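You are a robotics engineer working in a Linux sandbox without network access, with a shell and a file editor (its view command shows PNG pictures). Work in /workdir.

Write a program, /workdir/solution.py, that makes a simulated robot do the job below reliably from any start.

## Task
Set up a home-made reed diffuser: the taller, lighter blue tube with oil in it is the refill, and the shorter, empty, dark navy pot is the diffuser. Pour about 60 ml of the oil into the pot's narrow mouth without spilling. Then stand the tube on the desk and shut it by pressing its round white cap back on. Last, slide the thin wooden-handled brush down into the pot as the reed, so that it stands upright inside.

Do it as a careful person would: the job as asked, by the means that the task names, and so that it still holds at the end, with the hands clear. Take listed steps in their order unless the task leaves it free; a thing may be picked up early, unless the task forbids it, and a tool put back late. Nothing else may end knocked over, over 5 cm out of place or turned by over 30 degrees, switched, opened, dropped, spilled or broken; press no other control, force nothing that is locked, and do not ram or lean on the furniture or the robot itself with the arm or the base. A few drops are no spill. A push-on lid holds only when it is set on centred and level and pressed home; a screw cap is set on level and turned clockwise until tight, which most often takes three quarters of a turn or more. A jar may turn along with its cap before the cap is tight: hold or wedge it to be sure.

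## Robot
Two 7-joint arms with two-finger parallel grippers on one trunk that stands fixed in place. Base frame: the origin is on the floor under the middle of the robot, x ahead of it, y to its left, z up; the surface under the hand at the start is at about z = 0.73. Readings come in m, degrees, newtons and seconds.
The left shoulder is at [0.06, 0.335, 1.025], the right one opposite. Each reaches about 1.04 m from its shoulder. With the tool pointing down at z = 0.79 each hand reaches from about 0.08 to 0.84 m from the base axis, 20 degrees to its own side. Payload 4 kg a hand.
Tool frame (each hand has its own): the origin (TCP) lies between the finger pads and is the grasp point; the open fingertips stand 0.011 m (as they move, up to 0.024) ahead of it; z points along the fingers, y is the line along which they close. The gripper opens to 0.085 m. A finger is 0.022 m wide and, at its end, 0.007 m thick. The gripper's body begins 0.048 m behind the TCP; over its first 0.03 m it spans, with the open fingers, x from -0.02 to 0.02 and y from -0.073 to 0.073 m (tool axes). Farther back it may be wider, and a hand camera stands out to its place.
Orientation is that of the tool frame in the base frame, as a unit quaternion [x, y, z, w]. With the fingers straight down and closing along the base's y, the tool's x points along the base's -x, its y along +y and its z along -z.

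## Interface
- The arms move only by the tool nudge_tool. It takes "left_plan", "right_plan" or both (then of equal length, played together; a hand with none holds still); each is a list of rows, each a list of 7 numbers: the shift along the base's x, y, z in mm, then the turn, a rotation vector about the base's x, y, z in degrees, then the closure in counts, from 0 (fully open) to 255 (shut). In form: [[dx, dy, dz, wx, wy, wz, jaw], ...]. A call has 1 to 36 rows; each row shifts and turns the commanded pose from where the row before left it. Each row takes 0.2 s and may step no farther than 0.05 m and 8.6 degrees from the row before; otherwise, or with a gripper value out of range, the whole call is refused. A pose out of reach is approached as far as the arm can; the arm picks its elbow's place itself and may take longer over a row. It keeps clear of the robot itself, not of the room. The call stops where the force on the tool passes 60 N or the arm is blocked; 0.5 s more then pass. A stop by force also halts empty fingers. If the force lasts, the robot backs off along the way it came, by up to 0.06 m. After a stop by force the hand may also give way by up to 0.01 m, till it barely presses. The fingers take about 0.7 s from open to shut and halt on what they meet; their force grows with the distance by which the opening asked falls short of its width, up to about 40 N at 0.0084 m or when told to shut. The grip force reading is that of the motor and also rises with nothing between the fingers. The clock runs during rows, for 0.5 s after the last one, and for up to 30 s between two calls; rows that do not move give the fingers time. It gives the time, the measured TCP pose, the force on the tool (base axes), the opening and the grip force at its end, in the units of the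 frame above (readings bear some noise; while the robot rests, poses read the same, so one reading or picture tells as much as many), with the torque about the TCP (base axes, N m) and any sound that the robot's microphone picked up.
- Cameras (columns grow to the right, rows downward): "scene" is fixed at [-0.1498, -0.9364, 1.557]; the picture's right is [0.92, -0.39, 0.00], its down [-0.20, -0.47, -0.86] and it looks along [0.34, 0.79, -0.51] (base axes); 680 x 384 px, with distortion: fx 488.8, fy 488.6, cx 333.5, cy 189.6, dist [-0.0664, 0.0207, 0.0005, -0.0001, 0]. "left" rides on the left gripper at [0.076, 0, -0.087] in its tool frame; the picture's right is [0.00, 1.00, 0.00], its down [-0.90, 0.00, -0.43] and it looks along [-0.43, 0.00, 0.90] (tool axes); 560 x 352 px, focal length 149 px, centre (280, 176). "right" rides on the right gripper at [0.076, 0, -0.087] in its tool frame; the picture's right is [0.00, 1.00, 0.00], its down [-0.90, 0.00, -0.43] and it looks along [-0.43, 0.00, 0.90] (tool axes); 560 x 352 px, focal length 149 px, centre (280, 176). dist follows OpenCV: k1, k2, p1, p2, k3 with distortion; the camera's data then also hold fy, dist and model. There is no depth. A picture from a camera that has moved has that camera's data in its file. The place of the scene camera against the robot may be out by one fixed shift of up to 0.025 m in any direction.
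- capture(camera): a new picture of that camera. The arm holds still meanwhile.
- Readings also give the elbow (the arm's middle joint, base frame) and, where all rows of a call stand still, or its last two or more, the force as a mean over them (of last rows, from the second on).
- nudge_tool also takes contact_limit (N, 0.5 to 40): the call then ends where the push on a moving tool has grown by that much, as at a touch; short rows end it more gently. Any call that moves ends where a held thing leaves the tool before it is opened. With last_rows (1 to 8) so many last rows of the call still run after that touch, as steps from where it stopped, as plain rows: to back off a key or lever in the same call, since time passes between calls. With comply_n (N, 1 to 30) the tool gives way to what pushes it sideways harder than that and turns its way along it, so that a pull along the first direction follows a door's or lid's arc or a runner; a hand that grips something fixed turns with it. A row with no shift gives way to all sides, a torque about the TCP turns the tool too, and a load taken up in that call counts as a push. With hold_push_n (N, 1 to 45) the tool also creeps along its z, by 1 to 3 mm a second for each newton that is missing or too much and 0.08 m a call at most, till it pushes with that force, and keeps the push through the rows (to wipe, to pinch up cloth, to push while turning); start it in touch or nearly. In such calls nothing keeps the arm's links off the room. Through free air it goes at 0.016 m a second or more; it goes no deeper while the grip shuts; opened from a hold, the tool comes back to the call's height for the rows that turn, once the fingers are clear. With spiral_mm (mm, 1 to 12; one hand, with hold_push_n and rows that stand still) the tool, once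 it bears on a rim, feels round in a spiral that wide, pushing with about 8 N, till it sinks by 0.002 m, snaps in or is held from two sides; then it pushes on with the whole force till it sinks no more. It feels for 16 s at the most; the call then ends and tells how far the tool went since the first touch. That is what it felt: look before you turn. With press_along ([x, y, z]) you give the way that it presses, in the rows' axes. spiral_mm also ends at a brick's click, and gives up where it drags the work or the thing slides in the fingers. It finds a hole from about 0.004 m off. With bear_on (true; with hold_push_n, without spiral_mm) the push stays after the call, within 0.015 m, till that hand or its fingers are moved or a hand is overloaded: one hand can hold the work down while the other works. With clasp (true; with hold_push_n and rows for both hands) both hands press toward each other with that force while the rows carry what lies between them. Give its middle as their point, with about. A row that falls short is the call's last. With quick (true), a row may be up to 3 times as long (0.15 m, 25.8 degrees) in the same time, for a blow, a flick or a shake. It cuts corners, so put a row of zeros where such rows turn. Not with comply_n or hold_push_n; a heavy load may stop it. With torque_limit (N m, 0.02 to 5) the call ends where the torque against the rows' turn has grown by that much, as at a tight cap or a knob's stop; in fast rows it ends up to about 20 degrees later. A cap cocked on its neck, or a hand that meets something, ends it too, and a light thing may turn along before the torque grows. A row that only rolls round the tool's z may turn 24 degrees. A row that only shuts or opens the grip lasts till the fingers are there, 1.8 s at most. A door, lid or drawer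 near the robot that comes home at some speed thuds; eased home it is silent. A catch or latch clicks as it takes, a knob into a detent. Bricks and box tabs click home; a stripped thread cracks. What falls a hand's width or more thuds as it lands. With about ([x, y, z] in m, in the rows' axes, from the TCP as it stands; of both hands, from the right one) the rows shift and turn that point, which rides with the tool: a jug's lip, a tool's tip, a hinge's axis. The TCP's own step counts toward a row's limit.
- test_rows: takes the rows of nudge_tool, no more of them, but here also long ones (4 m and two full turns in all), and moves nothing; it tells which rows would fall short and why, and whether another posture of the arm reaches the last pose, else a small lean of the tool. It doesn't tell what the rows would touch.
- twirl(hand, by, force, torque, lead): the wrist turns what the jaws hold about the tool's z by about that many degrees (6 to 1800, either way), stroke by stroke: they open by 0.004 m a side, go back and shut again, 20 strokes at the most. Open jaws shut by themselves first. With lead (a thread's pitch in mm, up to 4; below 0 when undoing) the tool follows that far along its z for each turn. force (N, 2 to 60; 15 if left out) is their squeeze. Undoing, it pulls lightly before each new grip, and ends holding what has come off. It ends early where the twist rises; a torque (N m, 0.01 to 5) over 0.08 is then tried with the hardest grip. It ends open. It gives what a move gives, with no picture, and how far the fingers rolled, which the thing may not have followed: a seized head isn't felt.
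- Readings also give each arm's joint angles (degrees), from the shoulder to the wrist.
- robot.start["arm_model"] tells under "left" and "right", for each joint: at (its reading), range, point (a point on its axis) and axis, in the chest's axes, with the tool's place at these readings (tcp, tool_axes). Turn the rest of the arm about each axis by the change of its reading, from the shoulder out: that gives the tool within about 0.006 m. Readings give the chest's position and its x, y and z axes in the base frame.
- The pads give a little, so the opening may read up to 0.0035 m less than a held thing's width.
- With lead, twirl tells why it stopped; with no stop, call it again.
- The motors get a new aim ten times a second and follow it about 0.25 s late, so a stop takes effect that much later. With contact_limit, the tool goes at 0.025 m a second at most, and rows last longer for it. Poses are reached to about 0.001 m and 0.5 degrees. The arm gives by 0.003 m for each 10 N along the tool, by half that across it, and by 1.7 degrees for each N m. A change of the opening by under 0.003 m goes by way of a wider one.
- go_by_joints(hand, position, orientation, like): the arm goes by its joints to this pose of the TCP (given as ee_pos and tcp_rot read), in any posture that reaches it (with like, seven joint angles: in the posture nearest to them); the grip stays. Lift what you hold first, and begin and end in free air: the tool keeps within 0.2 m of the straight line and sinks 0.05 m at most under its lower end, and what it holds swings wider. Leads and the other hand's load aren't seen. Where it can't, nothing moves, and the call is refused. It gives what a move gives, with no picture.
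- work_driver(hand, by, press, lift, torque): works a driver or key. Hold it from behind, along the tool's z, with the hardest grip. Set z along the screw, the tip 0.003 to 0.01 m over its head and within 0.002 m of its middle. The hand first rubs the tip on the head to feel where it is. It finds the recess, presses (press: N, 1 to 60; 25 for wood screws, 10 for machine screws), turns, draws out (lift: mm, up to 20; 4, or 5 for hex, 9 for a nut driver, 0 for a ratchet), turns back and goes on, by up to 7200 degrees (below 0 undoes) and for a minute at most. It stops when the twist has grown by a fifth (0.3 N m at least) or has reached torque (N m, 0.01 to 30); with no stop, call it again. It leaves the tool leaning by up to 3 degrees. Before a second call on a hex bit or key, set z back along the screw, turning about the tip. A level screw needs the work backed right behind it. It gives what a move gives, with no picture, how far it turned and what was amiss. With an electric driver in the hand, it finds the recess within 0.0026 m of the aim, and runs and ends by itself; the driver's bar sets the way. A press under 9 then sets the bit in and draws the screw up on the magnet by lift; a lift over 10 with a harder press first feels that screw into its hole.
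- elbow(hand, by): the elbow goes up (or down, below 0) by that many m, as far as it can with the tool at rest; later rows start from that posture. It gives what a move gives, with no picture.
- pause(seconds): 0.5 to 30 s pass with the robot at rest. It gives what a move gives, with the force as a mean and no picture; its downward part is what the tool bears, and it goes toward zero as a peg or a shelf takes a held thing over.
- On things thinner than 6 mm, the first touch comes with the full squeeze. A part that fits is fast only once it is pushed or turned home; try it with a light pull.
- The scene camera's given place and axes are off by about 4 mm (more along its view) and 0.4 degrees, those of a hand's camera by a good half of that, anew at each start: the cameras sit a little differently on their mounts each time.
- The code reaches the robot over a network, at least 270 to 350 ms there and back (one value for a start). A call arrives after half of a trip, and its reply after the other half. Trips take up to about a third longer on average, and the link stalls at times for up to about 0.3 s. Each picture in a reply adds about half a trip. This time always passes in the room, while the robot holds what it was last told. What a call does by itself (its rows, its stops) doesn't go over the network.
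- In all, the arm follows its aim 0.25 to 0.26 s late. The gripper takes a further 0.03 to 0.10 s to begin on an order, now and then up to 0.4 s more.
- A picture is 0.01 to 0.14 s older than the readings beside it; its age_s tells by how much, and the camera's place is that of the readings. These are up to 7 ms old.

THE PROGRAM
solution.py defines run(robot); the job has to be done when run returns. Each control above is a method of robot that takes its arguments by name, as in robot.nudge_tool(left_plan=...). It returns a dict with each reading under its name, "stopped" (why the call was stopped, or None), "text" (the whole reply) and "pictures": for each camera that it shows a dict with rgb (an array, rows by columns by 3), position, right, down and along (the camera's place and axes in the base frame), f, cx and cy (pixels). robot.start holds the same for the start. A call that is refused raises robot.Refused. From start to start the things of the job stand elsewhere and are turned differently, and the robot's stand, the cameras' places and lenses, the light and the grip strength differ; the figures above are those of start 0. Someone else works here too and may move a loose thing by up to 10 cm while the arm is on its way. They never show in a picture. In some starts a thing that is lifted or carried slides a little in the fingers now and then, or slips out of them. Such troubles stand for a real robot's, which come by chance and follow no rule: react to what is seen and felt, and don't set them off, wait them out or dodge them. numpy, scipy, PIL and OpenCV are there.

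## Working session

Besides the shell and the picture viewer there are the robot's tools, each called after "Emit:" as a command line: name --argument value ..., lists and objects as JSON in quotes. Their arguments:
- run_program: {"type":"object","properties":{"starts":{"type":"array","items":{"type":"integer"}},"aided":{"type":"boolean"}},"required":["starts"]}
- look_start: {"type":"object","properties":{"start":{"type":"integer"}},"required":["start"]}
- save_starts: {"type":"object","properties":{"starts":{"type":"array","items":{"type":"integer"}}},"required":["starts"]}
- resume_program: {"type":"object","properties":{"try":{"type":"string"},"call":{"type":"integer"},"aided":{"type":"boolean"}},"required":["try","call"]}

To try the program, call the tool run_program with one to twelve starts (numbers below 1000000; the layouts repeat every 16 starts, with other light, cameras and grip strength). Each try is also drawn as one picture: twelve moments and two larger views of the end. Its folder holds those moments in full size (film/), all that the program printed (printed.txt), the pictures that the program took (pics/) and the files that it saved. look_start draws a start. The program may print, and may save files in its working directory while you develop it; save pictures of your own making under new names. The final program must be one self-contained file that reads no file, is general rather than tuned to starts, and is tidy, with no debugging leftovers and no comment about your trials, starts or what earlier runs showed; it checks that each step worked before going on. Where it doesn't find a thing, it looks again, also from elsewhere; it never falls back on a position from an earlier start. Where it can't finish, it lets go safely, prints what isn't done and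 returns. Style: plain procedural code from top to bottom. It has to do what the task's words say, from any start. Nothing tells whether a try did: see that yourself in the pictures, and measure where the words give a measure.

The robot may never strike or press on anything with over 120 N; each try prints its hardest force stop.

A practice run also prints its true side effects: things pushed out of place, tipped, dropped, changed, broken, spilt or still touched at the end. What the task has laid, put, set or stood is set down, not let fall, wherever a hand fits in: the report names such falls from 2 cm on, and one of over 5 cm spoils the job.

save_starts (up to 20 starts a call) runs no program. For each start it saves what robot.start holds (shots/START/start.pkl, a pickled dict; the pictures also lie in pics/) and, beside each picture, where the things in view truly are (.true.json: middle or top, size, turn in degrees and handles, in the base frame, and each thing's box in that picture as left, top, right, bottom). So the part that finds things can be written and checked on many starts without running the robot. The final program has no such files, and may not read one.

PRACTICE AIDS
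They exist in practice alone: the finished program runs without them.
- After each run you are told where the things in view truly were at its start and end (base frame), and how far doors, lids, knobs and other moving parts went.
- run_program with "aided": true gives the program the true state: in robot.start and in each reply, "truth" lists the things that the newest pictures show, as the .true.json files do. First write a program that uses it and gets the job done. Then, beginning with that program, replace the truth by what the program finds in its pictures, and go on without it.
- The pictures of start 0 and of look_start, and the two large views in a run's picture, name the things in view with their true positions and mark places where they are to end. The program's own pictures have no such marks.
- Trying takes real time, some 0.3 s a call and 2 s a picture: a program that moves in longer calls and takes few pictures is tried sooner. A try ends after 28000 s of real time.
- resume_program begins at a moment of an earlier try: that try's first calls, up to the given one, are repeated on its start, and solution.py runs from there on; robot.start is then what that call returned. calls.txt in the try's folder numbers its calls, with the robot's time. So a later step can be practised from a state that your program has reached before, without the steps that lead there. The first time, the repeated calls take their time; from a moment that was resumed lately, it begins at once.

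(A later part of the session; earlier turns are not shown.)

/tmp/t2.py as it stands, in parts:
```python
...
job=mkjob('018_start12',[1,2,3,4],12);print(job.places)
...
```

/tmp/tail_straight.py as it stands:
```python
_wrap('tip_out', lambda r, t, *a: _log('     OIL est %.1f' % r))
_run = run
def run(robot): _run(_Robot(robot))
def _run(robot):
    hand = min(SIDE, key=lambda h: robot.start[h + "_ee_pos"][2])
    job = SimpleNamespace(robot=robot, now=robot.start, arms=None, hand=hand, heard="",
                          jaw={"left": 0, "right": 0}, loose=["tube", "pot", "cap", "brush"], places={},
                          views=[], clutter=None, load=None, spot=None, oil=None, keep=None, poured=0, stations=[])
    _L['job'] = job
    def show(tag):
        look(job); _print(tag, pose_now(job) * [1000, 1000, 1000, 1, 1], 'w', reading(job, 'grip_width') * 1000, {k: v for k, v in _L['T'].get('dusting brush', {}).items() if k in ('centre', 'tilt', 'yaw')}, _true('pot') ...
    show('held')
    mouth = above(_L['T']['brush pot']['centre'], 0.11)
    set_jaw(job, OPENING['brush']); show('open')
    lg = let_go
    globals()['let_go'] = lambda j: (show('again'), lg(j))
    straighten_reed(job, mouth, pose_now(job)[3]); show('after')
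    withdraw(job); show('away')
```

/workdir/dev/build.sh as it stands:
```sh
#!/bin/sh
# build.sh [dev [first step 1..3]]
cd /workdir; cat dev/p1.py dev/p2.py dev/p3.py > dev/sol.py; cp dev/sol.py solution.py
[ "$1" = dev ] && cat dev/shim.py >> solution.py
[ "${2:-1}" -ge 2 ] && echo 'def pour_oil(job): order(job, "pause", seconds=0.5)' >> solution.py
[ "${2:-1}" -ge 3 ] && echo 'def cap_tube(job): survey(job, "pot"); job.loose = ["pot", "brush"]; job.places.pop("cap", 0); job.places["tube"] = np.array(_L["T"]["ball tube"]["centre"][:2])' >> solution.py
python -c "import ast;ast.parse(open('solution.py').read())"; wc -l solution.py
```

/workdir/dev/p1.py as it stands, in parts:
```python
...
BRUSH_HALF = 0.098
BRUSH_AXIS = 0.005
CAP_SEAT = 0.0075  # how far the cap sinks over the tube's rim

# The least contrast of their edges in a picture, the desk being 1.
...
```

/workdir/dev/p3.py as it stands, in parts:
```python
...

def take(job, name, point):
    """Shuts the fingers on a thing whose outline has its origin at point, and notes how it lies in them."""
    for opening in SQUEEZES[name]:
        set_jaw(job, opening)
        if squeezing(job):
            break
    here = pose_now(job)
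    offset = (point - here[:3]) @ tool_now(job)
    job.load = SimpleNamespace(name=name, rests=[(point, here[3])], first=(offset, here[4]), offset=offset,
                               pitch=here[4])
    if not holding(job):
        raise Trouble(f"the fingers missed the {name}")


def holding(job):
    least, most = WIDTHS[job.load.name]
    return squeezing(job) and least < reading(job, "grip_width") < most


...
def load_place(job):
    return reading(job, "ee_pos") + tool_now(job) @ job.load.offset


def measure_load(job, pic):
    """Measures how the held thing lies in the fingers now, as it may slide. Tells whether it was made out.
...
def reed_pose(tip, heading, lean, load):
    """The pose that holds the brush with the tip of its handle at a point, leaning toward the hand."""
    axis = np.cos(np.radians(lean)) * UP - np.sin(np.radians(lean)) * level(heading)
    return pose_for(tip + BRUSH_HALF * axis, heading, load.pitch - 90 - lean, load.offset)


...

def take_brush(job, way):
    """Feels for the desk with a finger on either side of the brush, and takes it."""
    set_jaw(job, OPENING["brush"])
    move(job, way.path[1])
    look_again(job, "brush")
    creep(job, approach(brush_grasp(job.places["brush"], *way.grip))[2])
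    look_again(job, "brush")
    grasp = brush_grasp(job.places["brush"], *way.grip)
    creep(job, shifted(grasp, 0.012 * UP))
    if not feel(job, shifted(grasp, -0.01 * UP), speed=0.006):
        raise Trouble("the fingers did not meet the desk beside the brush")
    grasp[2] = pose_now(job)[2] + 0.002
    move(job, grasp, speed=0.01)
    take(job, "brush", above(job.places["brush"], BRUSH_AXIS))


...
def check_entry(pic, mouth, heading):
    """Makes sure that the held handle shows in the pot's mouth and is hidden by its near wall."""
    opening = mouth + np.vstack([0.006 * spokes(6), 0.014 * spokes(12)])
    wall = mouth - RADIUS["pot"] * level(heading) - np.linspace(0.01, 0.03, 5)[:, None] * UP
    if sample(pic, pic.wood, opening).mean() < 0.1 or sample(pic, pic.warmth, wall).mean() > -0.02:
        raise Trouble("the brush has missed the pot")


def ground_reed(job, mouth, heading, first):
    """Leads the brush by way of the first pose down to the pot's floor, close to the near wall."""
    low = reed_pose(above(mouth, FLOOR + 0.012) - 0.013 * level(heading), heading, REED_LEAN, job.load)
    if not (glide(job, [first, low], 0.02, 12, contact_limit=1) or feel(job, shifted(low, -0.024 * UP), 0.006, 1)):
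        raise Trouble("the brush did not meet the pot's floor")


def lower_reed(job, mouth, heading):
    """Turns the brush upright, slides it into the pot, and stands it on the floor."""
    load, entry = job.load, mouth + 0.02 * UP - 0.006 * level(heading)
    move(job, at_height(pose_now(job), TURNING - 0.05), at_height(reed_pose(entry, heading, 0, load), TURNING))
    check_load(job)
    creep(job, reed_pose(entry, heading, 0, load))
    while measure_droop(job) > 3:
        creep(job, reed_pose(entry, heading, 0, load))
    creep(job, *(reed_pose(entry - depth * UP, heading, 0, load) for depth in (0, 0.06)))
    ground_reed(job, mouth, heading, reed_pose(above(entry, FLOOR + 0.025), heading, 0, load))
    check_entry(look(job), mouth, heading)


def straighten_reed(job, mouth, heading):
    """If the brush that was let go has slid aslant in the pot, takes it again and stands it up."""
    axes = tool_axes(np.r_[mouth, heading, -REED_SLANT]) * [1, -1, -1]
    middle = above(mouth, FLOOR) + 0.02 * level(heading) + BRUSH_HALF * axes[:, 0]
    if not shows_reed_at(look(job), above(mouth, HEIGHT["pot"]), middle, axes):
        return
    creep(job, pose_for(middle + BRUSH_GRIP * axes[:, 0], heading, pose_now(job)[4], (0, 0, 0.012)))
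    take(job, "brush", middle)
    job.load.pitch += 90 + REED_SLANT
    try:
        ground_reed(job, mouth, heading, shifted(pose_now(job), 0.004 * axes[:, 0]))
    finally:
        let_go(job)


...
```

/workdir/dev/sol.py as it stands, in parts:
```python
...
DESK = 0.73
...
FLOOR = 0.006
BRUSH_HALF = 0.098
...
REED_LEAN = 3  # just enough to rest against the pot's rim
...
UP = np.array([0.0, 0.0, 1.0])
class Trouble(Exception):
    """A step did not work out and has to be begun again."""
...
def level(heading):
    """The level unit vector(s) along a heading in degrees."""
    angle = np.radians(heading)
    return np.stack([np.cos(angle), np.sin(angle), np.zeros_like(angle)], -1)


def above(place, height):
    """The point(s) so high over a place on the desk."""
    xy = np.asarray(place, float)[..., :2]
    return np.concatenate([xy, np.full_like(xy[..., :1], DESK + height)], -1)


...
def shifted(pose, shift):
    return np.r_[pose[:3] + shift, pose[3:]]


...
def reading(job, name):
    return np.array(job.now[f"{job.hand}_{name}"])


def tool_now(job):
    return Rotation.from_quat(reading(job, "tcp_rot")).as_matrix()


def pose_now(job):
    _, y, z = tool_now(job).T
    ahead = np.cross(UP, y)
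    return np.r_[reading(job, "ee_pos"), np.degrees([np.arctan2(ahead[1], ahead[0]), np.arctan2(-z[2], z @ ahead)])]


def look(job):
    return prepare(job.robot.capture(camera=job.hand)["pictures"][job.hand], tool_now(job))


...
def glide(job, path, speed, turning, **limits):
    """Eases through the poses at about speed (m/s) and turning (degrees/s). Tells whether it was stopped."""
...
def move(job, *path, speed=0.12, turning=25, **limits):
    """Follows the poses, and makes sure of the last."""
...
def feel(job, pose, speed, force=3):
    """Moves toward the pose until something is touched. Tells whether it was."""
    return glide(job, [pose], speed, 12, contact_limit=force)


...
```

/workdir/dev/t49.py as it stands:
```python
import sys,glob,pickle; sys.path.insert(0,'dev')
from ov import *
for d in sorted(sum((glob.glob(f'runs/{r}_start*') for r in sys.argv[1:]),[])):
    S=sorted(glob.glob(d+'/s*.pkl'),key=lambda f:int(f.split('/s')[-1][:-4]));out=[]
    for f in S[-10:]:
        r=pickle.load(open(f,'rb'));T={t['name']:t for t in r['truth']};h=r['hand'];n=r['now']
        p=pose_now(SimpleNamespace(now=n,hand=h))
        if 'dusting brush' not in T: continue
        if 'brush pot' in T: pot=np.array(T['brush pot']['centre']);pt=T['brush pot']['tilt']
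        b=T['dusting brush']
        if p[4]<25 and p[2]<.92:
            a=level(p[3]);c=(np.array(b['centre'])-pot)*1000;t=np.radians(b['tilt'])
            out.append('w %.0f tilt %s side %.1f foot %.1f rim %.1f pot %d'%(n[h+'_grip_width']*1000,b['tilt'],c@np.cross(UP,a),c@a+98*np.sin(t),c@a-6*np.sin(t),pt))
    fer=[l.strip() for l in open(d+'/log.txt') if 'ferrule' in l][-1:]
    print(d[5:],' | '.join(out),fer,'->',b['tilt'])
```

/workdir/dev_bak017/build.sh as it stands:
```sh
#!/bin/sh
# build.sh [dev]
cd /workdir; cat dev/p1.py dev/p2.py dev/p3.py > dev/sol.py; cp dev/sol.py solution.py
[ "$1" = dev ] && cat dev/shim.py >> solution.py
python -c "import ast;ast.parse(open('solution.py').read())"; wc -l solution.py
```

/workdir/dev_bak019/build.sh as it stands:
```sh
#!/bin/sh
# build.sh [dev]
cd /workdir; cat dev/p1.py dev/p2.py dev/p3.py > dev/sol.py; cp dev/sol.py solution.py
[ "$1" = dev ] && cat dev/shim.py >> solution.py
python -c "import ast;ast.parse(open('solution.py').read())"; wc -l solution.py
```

```bash
cd /workdir; mkdir -p dev_bak056 && cp dev/p[123].py dev_bak056/; cat > dev/e38.py <<'EOF'
def sub(f,a,b):
    s=open(f).read();assert s.count(a)==1,(f,a,s.count(a));open(f,'w').write(s.replace(a,b))
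sub('dev/p3.py','''def ground_reed(job, mouth, heading, first):
    """Leads the brush by way of the first pose down to the pot's floor, close to the near wall."""
    low = reed_pose(above(mouth, FLOOR + 0.012) - 0.013 * level(heading), heading, REED_LEAN, job.load)
    if not (glide(job, [first, low], 0.02, 12, contact_limit=1) or feel(job, shifted(low, -0.024 * UP), 0.006, 1)):
        raise Trouble("the brush did not meet the pot's floor")
''','''def ground_reed(job, mouth, heading):
    """Lowers the brush onto the pot's floor, as near the wall as it goes freely. Returns a picture of that."""
    edgewise = reading(job, "grip_width") < 0.012
    for offset in np.linspace(0.005 if edgewise else 0.013, 0, 3):
        low = reed_pose(above(mouth, FLOOR + 0.012) - offset * level(heading), heading, REED_LEAN, job.load)
        touched = feel(job, low, 0.02, 1) or feel(job, shifted(low, -0.024 * UP), 0.006, 1)
        if not holding(job):
            raise Trouble("the brush is not in the fingers")
        pic = look(job)
        measure_load(job, pic)
        if touched and load_place(job)[2] < DESK + FLOOR + BRUSH_HALF + 0.015:
            return pic
    raise Trouble("the brush did not meet the pot's floor")
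''')
sub('dev/p3.py','''    ground_reed(job, mouth, heading, reed_pose(above(entry, FLOOR + 0.025), heading, 0, load))
    check_entry(look(job), mouth, heading)
''','''    check_entry(ground_reed(job, mouth, heading), mouth, heading)
''')
sub('dev/p3.py','''        ground_reed(job, mouth, heading, shifted(pose_now(job), 0.004 * axes[:, 0]))
''','''        move(job, shifted(pose_now(job), 0.004 * axes[:, 0]), speed=0.01)
        ground_reed(job, mouth, heading)
''')
EOF
python dev/e38.py; dev/build.sh dev 3; grep -n go_by runs/056_start129/calls.txt | tr '\n' ';' | cut -c1-1500
```

```text
1394 solution.py
1:1 9.4 s go_by_joints;3:3 20.2 s go_by_joints;5:5 23.3 s go_by_joints;7:7 26.4 s go_by_joints;9:9 37.7 s go_by_joints;10:10 42.9 s go_by_joints;70:70 196.1 s go_by_joints;72:72 200.9 s go_by_joints;74:74 203.9 s go_by_joints;76:76 206.9 s go_by_joints;78:78 215.8 s go_by_joints;79:79 220.1 s go_by_joints;106:106 282.8 s go_by_joints;108:108 287.7 s go_by_joints;110:110 290.7 s go_by_joints;112:112 293.7 s go_by_joints;114:114 301.8 s go_by_joints;115:115 306.2 s go_by_joints;132:132 345.1 s go_by_joints;134:134 350.0 s go_by_joints;136:136 353.0 s go_by_joints;138:138 356.0 s go_by_joints;142:142 364.6 s go_by_joints;144:144 367.6 s go_by_joints;146:146 370.7 s go_by_joints;148:148 373.9 s go_by_joints;150:150 381.8 s go_by_joints;151:151 386.1 s go_by_joints;180:180 452.8 s go_by_joints;182:182 457.5 s go_by_joints;184:184 460.6 s go_by_joints;186:186 463.5 s go_by_joints;
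```

Emit:
resume_program --try "056_start129" --call 141 --aided true

```text
start 129: the program ran to its end; ended at 597 s after 107 calls; force stops 0; side effects: none; picture: runs/059_start129/film.png
truly, at the start (base frame, m): ball tube middle [0.483, -0.156, 0.797], turned -108.0 degrees; brush pot middle [0.312, 0.259, 0.785], turned 65.0 degrees; dusting brush middle [0.4, -0.272, 0.734], turned -180.0 degrees; brush pot top [0.312, 0.259, 0.736], turned 65.0 degrees; table tennis ball middle [0.585, -0.23, 0.754], turned 179.0 degrees; table tennis ball middle [0.57, -0.165, 0.754], turned -15.0 degrees; ball tube cap middle [0.35, -0.2, 0.741], turned 180.0 degrees; cracked ball middle [0.646, -0.247, 0.751], turned -83.0 degrees; table tennis ball middle [0.598, -0.12, 0.754], turned -112.0 degrees; table tennis ball middle [0.64, -0.175, 0.754], turned 82.0 degrees; ball tray middle [0.61, -0.18, 0.746], turned 180.0 degrees; usb stick middle [0.586, -0.375, 0.734], turned -110.0 degrees; table tennis ball middle [0.65, -0.115, 0.754], turned 151.0 degrees; sponge middle [0.545, 0.08, 0.746]; mug middle [0.57, 0.25, 0.777], turned -140.0 degrees; plastic tub middle [0.817, -0.038, 0.956], turned 180.0 degrees
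truly, at the end (base frame, m): ball tube middle [0.5, -0.095, 0.797], turned -109.0 degrees; brush pot middle [0.312, 0.259, 0.785], turned 65.0 degrees; dusting brush middle [0.323, 0.245, 0.834], turned -45.0 degrees; brush pot top [0.312, 0.259, 0.736], turned 65.0 degrees; ball tube cap middle [0.5, -0.095, 0.868], turned 180.0 degrees; mug middle [0.57, 0.25, 0.777], turned -140.0 degrees; table tennis ball middle [0.585, -0.23, 0.754], turned 179.0 degrees; cracked ball middle [0.646, -0.247, 0.751], turned -83.0 degrees; table tennis ball middle [0.57, -0.165, 0.754], turned -15.0 degrees; usb stick middle [0.586, -0.375, 0.734], turned -110.0 degrees; table tennis ball middle [0.64, -0.175, 0.754], turned 82.0 degrees; ball tray middle [0.61, -0.18, 0.746], turned 180.0 degrees; table tennis ball middle [0.598, -0.12, 0.754], turned -112.0 degrees; table tennis ball middle [0.65, -0.115, 0.754], turned 151.0 degrees; plastic tub middle [0.817, -0.038, 0.956], turned 180.0 degrees; sponge middle [0.545, 0.08, 0.746]
While bringing the brush to the pot: the brush has slipped in the fingers.
While standing the brush in the pot: the brush does not stand in the pot.
```

```bash
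cd /workdir; python dev/t49.py 059; sed -i 's/edgewise = reading(job, "grip_width") < 0.012/edgewise = False/' solution.py
```

```text
059_start129 w 8 tilt 3 side 2.9 foot -10.4 rim -15.9 pot 0 | w 39 tilt 4 side 2.1 foot -10.8 rim -18.1 pot 0 ['ferrule -4.0 sup 0.05'] -> 4
```

Emit:
resume_program --try "056_start129" --call 141 --aided true

```text
start 129: the program ran to its end; ended at 587 s after 100 calls; force stops 0; side effects: none; picture: runs/060_start129/film.png
truly, at the start (base frame, m): ball tube middle [0.483, -0.156, 0.797], turned -108.0 degrees; brush pot middle [0.312, 0.259, 0.785], turned 65.0 degrees; dusting brush middle [0.4, -0.272, 0.734], turned -180.0 degrees; brush pot top [0.312, 0.259, 0.736], turned 65.0 degrees; table tennis ball middle [0.585, -0.23, 0.754], turned 179.0 degrees; table tennis ball middle [0.57, -0.165, 0.754], turned -15.0 degrees; ball tube cap middle [0.35, -0.2, 0.741], turned 180.0 degrees; cracked ball middle [0.646, -0.247, 0.751], turned -83.0 degrees; table tennis ball middle [0.598, -0.12, 0.754], turned -112.0 degrees; table tennis ball middle [0.64, -0.175, 0.754], turned 82.0 degrees; ball tray middle [0.61, -0.18, 0.746], turned 180.0 degrees; usb stick middle [0.586, -0.375, 0.734], turned -110.0 degrees; table tennis ball middle [0.65, -0.115, 0.754], turned 151.0 degrees; sponge middle [0.545, 0.08, 0.746]; mug middle [0.57, 0.25, 0.777], turned -140.0 degrees; plastic tub middle [0.817, -0.038, 0.956], turned 180.0 degrees
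truly, at the end (base frame, m): ball tube middle [0.5, -0.095, 0.797], turned -109.0 degrees; brush pot middle [0.312, 0.259, 0.785], turned 65.0 degrees; dusting brush middle [0.301, 0.266, 0.829], turned -44.0 degrees; brush pot top [0.312, 0.259, 0.736], turned 65.0 degrees; ball tube cap middle [0.5, -0.095, 0.868], turned 180.0 degrees; mug middle [0.57, 0.25, 0.777], turned -140.0 degrees; table tennis ball middle [0.585, -0.23, 0.754], turned 179.0 degrees; cracked ball middle [0.646, -0.247, 0.751], turned -83.0 degrees; table tennis ball middle [0.57, -0.165, 0.754], turned -15.0 degrees; usb stick middle [0.586, -0.375, 0.734], turned -110.0 degrees; table tennis ball middle [0.64, -0.175, 0.754], turned 82.0 degrees; ball tray middle [0.61, -0.18, 0.746], turned 180.0 degrees; table tennis ball middle [0.598, -0.12, 0.754], turned -112.0 degrees; table tennis ball middle [0.65, -0.115, 0.754], turned 151.0 degrees; plastic tub middle [0.817, -0.038, 0.956], turned 180.0 degrees; sponge middle [0.545, 0.08, 0.746]
While bringing the brush to the pot: a move was stopped in row 5 (right hand): the held thing left the tool; the commanded pose is now the measured one.
While standing the brush in the pot: the brush does not stand in the pot.
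```

```bash
cd /workdir; python dev/t49.py 060; grep -A22 DROOP runs/060_start129/log.txt | cut -c1-170 | tail -24; dev/build.sh dev; sed -n '4,$p' /tmp/tail_straight.py >> solution.py
```

```text
060_start129 w 8 tilt 4 side 1.6 foot -12.9 rim -20.2 pot 2 | w 40 tilt 19 side 2.7 foot 44.7 rim 10.8 pot 0 ['ferrule 20.0 sup 0.41'] -> 19
     DROOP 0.0
  c82 t540 nudge r [329.3 238.6 962.7 134.8  14.8] w8.3 F [0.4, -0.7, -1.2] q [36, 58, -2, 72, -72, 86, 131]  
  c83 t544 nudge r [339.6 228.1 910.7 135.4  12.2] w8.3 F [-0.6, -0.2, -0.1] q [33, 66, -3, 70, -72, 87, 136]  
  c84 t549 nudge r [340.8 228.1 889.8 135.5  12.3] w8.3 F [1.0, 0.2, 0.0] q [34, 68, -2, 69, -72, 87, 137]  STOP stopped in row 20 (right hand): the force on the tool cha
  pic 25
  TILTED pot TRUE [0.314, 0.257, 0.786] tilt 2
     ferrule -3.0 sup 1.64
     load brush [-61.6  -0.2  39. ] pitch 104.9 slid 8.0 tilt -92.6 at [322.8 245.4 821.3] TRUE [0.327, 0.242, 0.834] tilt 4
  c86 t552 nudge r [340.9 227.3 889.7 135.4  12.4] w39.6 F [0.02, 0.31, 0.17] q [34, 68, -2, 69, -72, 87, 137]  
  pic 26
     fit2 pic26 [ 1.  -0.4 -0.   0. ] sup 0.55 cpu 0.2
     ferrule 20.0 sup 0.41
  c88 t555 nudge r [378.8 189.9 902.2 135.4  12.4] w39.6 F [-0.4, -0.3, 0.2] q [29, 68, -2, 66, -69, 91, 136]  
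  c89 t558 nudge r [ 379.   190.1 1099.9  135.1   59.4] w39.6 F [-0.4, 0.6, -0.5] q [49, 42, 14, 44, -40, 98, 93]  
  c90 t560 nudge r [ 379.1  190.3 1099.9  135.2   59.8] w84.9 F [0.07, -0.12, -0.01] q [49, 42, 14, 43, -40, 98, 92]  
  c91 t567 go_by r [ 360.  -170.5 1099.7    0.1   90.3] w84.9 F [-0.1, 0.2, 0.7] q [28, 4, 1, 93, 0, 84, -27]  
  pic 27
  c93 t572 go_by l [ 359.8  169.9 1100.     0.    90.1] w85.3 F [0.9, 0.6, -0.1] q [20, 4, -9, 92, 1, 84, -29]  
  pic 28
  c95 t575 go_by l [ 540.2  299.9 1100.4    0.2   90. ] w85.3 F [-0.5, 0.3, 0.7] q [6, 23, 4, 67, -2, 90, -2]  
  pic 29
  c97 t578 go_by r [ 539.8 -300.4 1099.3   -0.1   90. ] w84.9 F [1.0, 0.7, -0.6] q [7, 23, 6, 67, -3, 90, -1]  
  pic 30
1392 solution.py
```

Emit:
resume_program --try "049_start122" --call 124 --aided true

```text
start 122: the program ran to its end; ended at 368 s after 17 calls; force stops 0; side effects: none; picture: runs/061_start122/film.png
truly, at the start (base frame, m): ball tube middle [0.398, -0.071, 0.797], turned 34.0 degrees; brush pot middle [0.34, 0.163, 0.785], turned 102.0 degrees; dusting brush middle [0.4, -0.222, 0.734], turned -180.0 degrees; brush pot top [0.34, 0.163, 0.736], turned 102.0 degrees; sponge middle [0.545, 0.13, 0.746]; mug middle [0.57, 0.3, 0.777], turned -140.0 degrees; ball tube cap middle [0.35, -0.15, 0.741], turned 180.0 degrees; table tennis ball middle [0.585, -0.18, 0.754], turned 179.0 degrees; table tennis ball middle [0.57, -0.115, 0.754], turned -15.0 degrees; plastic tub middle [0.817, 0.012, 0.956], turned 180.0 degrees
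truly, at the end (base frame, m): ball tube middle [0.408, 0.016, 0.797], turned 35.0 degrees; brush pot middle [0.34, 0.163, 0.785], turned 102.0 degrees; dusting brush middle [0.32, 0.162, 0.834], turned 96.0 degrees; brush pot top [0.34, 0.163, 0.736], turned 102.0 degrees; ball tube cap middle [0.408, 0.016, 0.868], turned -180.0 degrees
held [301.1 164.9 904.8  -0.    7. ] w 18.0 {'centre': [0.332, 0.165, 0.833], 'yaw': 90.0, 'tilt': 7} TRUE [0.34, 0.163, 0.785] tilt 0
open [301.1 164.9 904.8  -0.    7. ] w 39.699999999999996 {'centre': [0.325, 0.164, 0.828], 'yaw': 96.0, 'tilt': 21} TRUE [0.34, 0.163, 0.785] tilt 0
again [308.1 162.2 894.7  -0.   24.9] w 18.3 {'centre': [0.322, 0.162, 0.834], 'yaw': 96.0, 'tilt': 3} TRUE [0.34, 0.163, 0.785] tilt 0
after [308.1 162.2 894.7   0.1  25. ] w 39.199999999999996 {'centre': [0.32, 0.162, 0.834], 'yaw': 96.0, 'tilt': 5} TRUE [0.34, 0.163, 0.785] tilt 0
away [ 257.7  161.6 1098.7   -0.1   59.7] w 85.0 {'centre': [0.32, 0.162, 0.834], 'yaw': 96.0, 'tilt': 5} TRUE [0.34, 0.163, 0.785] tilt 0
```

```bash
cd /workdir; cat > dev/e39.py <<'EOF'
def sub(f,a,b):
    s=open(f).read();assert s.count(a)==1,(f,a,s.count(a));open(f,'w').write(s.replace(a,b))
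sub('dev/p3.py','''    edgewise = reading(job, "grip_width") < 0.012
    for offset in np.linspace(0.005 if edgewise else 0.013, 0, 3):
''','''    for offset in (0.013, 0.007, 0):
''')
sub('dev/p3.py','''def take(job, name, point):
    """Shuts the fingers on a thing whose outline has its origin at point, and notes how it lies in them."""
''','''def note_load(job, name, point):
    """Notes how a thing whose outline has its origin at point lies in the fingers."""
    here = pose_now(job)
    offset = (point - here[:3]) @ tool_now(job)
    job.load = SimpleNamespace(name=name, rests=[(point, here[3])], first=(offset, here[4]), offset=offset,
                               pitch=here[4])


def take(job, name, point):
    """Shuts the fingers on the thing at point."""
''')
sub('dev/p3.py','''            break
    here = pose_now(job)
    offset = (point - here[:3]) @ tool_now(job)
    job.load = SimpleNamespace(name=name, rests=[(point, here[3])], first=(offset, here[4]), offset=offset,
                               pitch=here[4])
''','''            break
    note_load(job, name, point)
''')
sub('dev/p3.py','''    take_brush(job, way)
    grasp = pose_now(job)
''','''    take_brush(job, way)
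    lay_on_edge = reading(job, "grip_width") < 0.01
    if lay_on_edge:
        note_load(job, "brush", above(job.places["brush"], BRUSH_AXIS + BRUSH_EDGE))
    grasp = pose_now(job)
''')
sub('dev/p1.py','''BRUSH_AXIS = 0.005
''','''BRUSH_AXIS = 0.005
BRUSH_EDGE = 0.009  # how much higher its upper side is when it lies on its edge
''')
EOF
python dev/e39.py; dev/build.sh dev 3
```

```text
1402 solution.py
```

Emit:
resume_program --try "056_start129" --call 141 --aided true

```text
start 129: the program ran to its end; ended at 757 s after 179 calls; force stops 0; side effects: none; picture: runs/062_start129/film.png
truly, at the start (base frame, m): ball tube middle [0.483, -0.156, 0.797], turned -108.0 degrees; brush pot middle [0.312, 0.259, 0.785], turned 65.0 degrees; dusting brush middle [0.4, -0.272, 0.734], turned -180.0 degrees; brush pot top [0.312, 0.259, 0.736], turned 65.0 degrees; table tennis ball middle [0.585, -0.23, 0.754], turned 179.0 degrees; table tennis ball middle [0.57, -0.165, 0.754], turned -15.0 degrees; ball tube cap middle [0.35, -0.2, 0.741], turned 180.0 degrees; cracked ball middle [0.646, -0.247, 0.751], turned -83.0 degrees; table tennis ball middle [0.598, -0.12, 0.754], turned -112.0 degrees; table tennis ball middle [0.64, -0.175, 0.754], turned 82.0 degrees; ball tray middle [0.61, -0.18, 0.746], turned 180.0 degrees; usb stick middle [0.586, -0.375, 0.734], turned -110.0 degrees; table tennis ball middle [0.65, -0.115, 0.754], turned 151.0 degrees; sponge middle [0.545, 0.08, 0.746]; mug middle [0.57, 0.25, 0.777], turned -140.0 degrees; plastic tub middle [0.817, -0.038, 0.956], turned 180.0 degrees
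truly, at the end (base frame, m): ball tube middle [0.5, -0.095, 0.797], turned -109.0 degrees; brush pot middle [0.312, 0.259, 0.785], turned 65.0 degrees; dusting brush middle [0.325, 0.244, 0.833], turned -135.0 degrees; brush pot top [0.312, 0.259, 0.736], turned 65.0 degrees; ball tube cap middle [0.5, -0.095, 0.868], turned 180.0 degrees; mug middle [0.57, 0.25, 0.777], turned -140.0 degrees; table tennis ball middle [0.585, -0.23, 0.754], turned 179.0 degrees; cracked ball middle [0.646, -0.247, 0.751], turned -83.0 degrees; table tennis ball middle [0.57, -0.165, 0.754], turned -15.0 degrees; usb stick middle [0.586, -0.375, 0.734], turned -110.0 degrees; table tennis ball middle [0.64, -0.175, 0.754], turned 82.0 degrees; ball tray middle [0.61, -0.18, 0.746], turned 180.0 degrees; table tennis ball middle [0.598, -0.12, 0.754], turned -112.0 degrees; table tennis ball middle [0.65, -0.115, 0.754], turned 151.0 degrees; plastic tub middle [0.817, -0.038, 0.956], turned 180.0 degrees; sponge middle [0.545, 0.08, 0.746]
truly, parts that move: middle pedestal drawer slides from 0 (shut) to 455 (open) mm: 0 at the start, 0 to 0 on the way, 0 at the end
While bringing the brush to the pot: the brush droops in the fingers.
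While standing the brush in the pot: the brush does not stand in the pot.
While bringing the brush to the pot: the brush is not in the fingers.
While standing the brush in the pot: the brush does not stand in the pot.
While bringing the brush to the pot: a move was stopped in row 12 (right hand): the held thing left the tool; the commanded pose is now the measured one.
While standing the brush in the pot: the brush does not stand in the pot.
```

```bash
cd /workdir; python dev/t49.py 062; grep 'load brush\|DROOP\|TILTED\|!!!!' runs/062_start129/log.txt | cut -c1-170
```

```text
062_start129 w 18 tilt 4 side 1.4 foot -7.3 rim -14.6 pot 0 | w 39 tilt 7 side 1.4 foot -7.9 rim -20.5 pot 0 ['ferrule 5.5 sup 0.04'] -> 7
     load brush [-50.2  -0.6  26.8] pitch 104.9 slid 6.5 tilt 0.2 at [ 372.9 -241.3  774.8] TRUE [0.373, -0.243, 0.761] tilt 83
!!!! While bringing the brush to the pot: the brush droops in the fingers.
     load brush [-50.2  -0.6  26.8] pitch 104.9 slid 6.5 tilt 0.2 at [ 372.9 -241.3  774.8] TRUE [0.373, -0.243, 0.76] tilt 83
     load brush [-48.8  -0.6  26.4] pitch 104.9 slid 8.0 tilt -0.1 at [ 371.7 -239.5  745.9] TRUE [0.372, -0.243, 0.738] tilt 89
!!!! While standing the brush in the pot: the brush does not stand in the pot.
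!!!! While bringing the brush to the pot: the brush is not in the fingers.
!!!! While standing the brush in the pot: the brush does not stand in the pot.
     load brush [-57.3   0.   37.1] pitch 105.0 slid 3.0 tilt 0.0 at [ 355.2 -241.2  765.5] TRUE [0.355, -0.243, 0.764] tilt 89
!!!! While bringing the brush to the pot: a move was stopped in row 12 (right hand): the held thing left the tool; the commanded pose is now the measured one.
!!!! While standing the brush in the pot: the brush does not stand in the pot.
     load brush [-55.1  -0.5  37.3] pitch 105.0 slid 2.0 tilt 0.0 at [ 368.6 -118.   765.3] TRUE [0.37, -0.118, 0.764] tilt 89
     load brush [-54.6  -0.5  37.2] pitch 105.0 slid 1.5 tilt 0.2 at [406.7 162.9 957.5] TRUE [0.409, 0.162, 0.954] tilt 87
     load brush [-55.1  -0.5  37.3] pitch 105.0 slid 2.0 tilt -90.3 at [ 313.7  254.  1002.1] TRUE [0.311, 0.258, 1.0] tilt 4
     load brush [-55.1  -0.5  37.3] pitch 105.0 slid 2.0 tilt -90.2 at [313.9 253.  956.5] TRUE [0.311, 0.257, 0.954] tilt 4
     DROOP 3.0
     load brush [-54.4  -0.5  40.2] pitch 108.0 slid 3.5 tilt -93.0 at [322.8 246.2 836.6] TRUE [0.321, 0.248, 0.834] tilt 4
```

```bash
cd /workdir && ls && cat dev/build.sh && grep -n "0.024" dev/p3.py dev/p2.py dev/p1.py
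```

```text
dev
dev_bak017
dev_bak019
dev_bak022
dev_bak025
dev_bak031
dev_bak038
dev_bak041
dev_bak044
dev_bak049
dev_bak056
pics
runs
shots
solution.py
start0
#!/bin/sh
# build.sh [dev [first step 1..3]]
cd /workdir; cat dev/p1.py dev/p2.py dev/p3.py > dev/sol.py; cp dev/sol.py solution.py
[ "$1" = dev ] && cat dev/shim.py >> solution.py
[ "${2:-1}" -ge 2 ] && echo 'def pour_oil(job): order(job, "pause", seconds=0.5)' >> solution.py
[ "${2:-1}" -ge 3 ] && echo 'def cap_tube(job): survey(job, "pot"); job.loose = ["pot", "brush"]; job.places.pop("cap", 0); job.places["tube"] = np.array(_L["T"]["ball tube"]["centre"][:2])' >> solution.py
python -c "import ast;ast.parse(open('solution.py').read())"; wc -l solution.py
dev/p3.py:377:    top = pose_for(rim + (HEIGHT["cap"] - CAP_SEAT) * UP, heading, 90, (0, 0, 0.024))
dev/p3.py:543:        touched = feel(job, low, 0.02, 1) or feel(job, shifted(low, -0.024 * UP), 0.006, 1)
dev/p1.py:402:        around = sample(pic, pic.white, points[:, None] + 0.024 * spokes(8)).mean(1)
```

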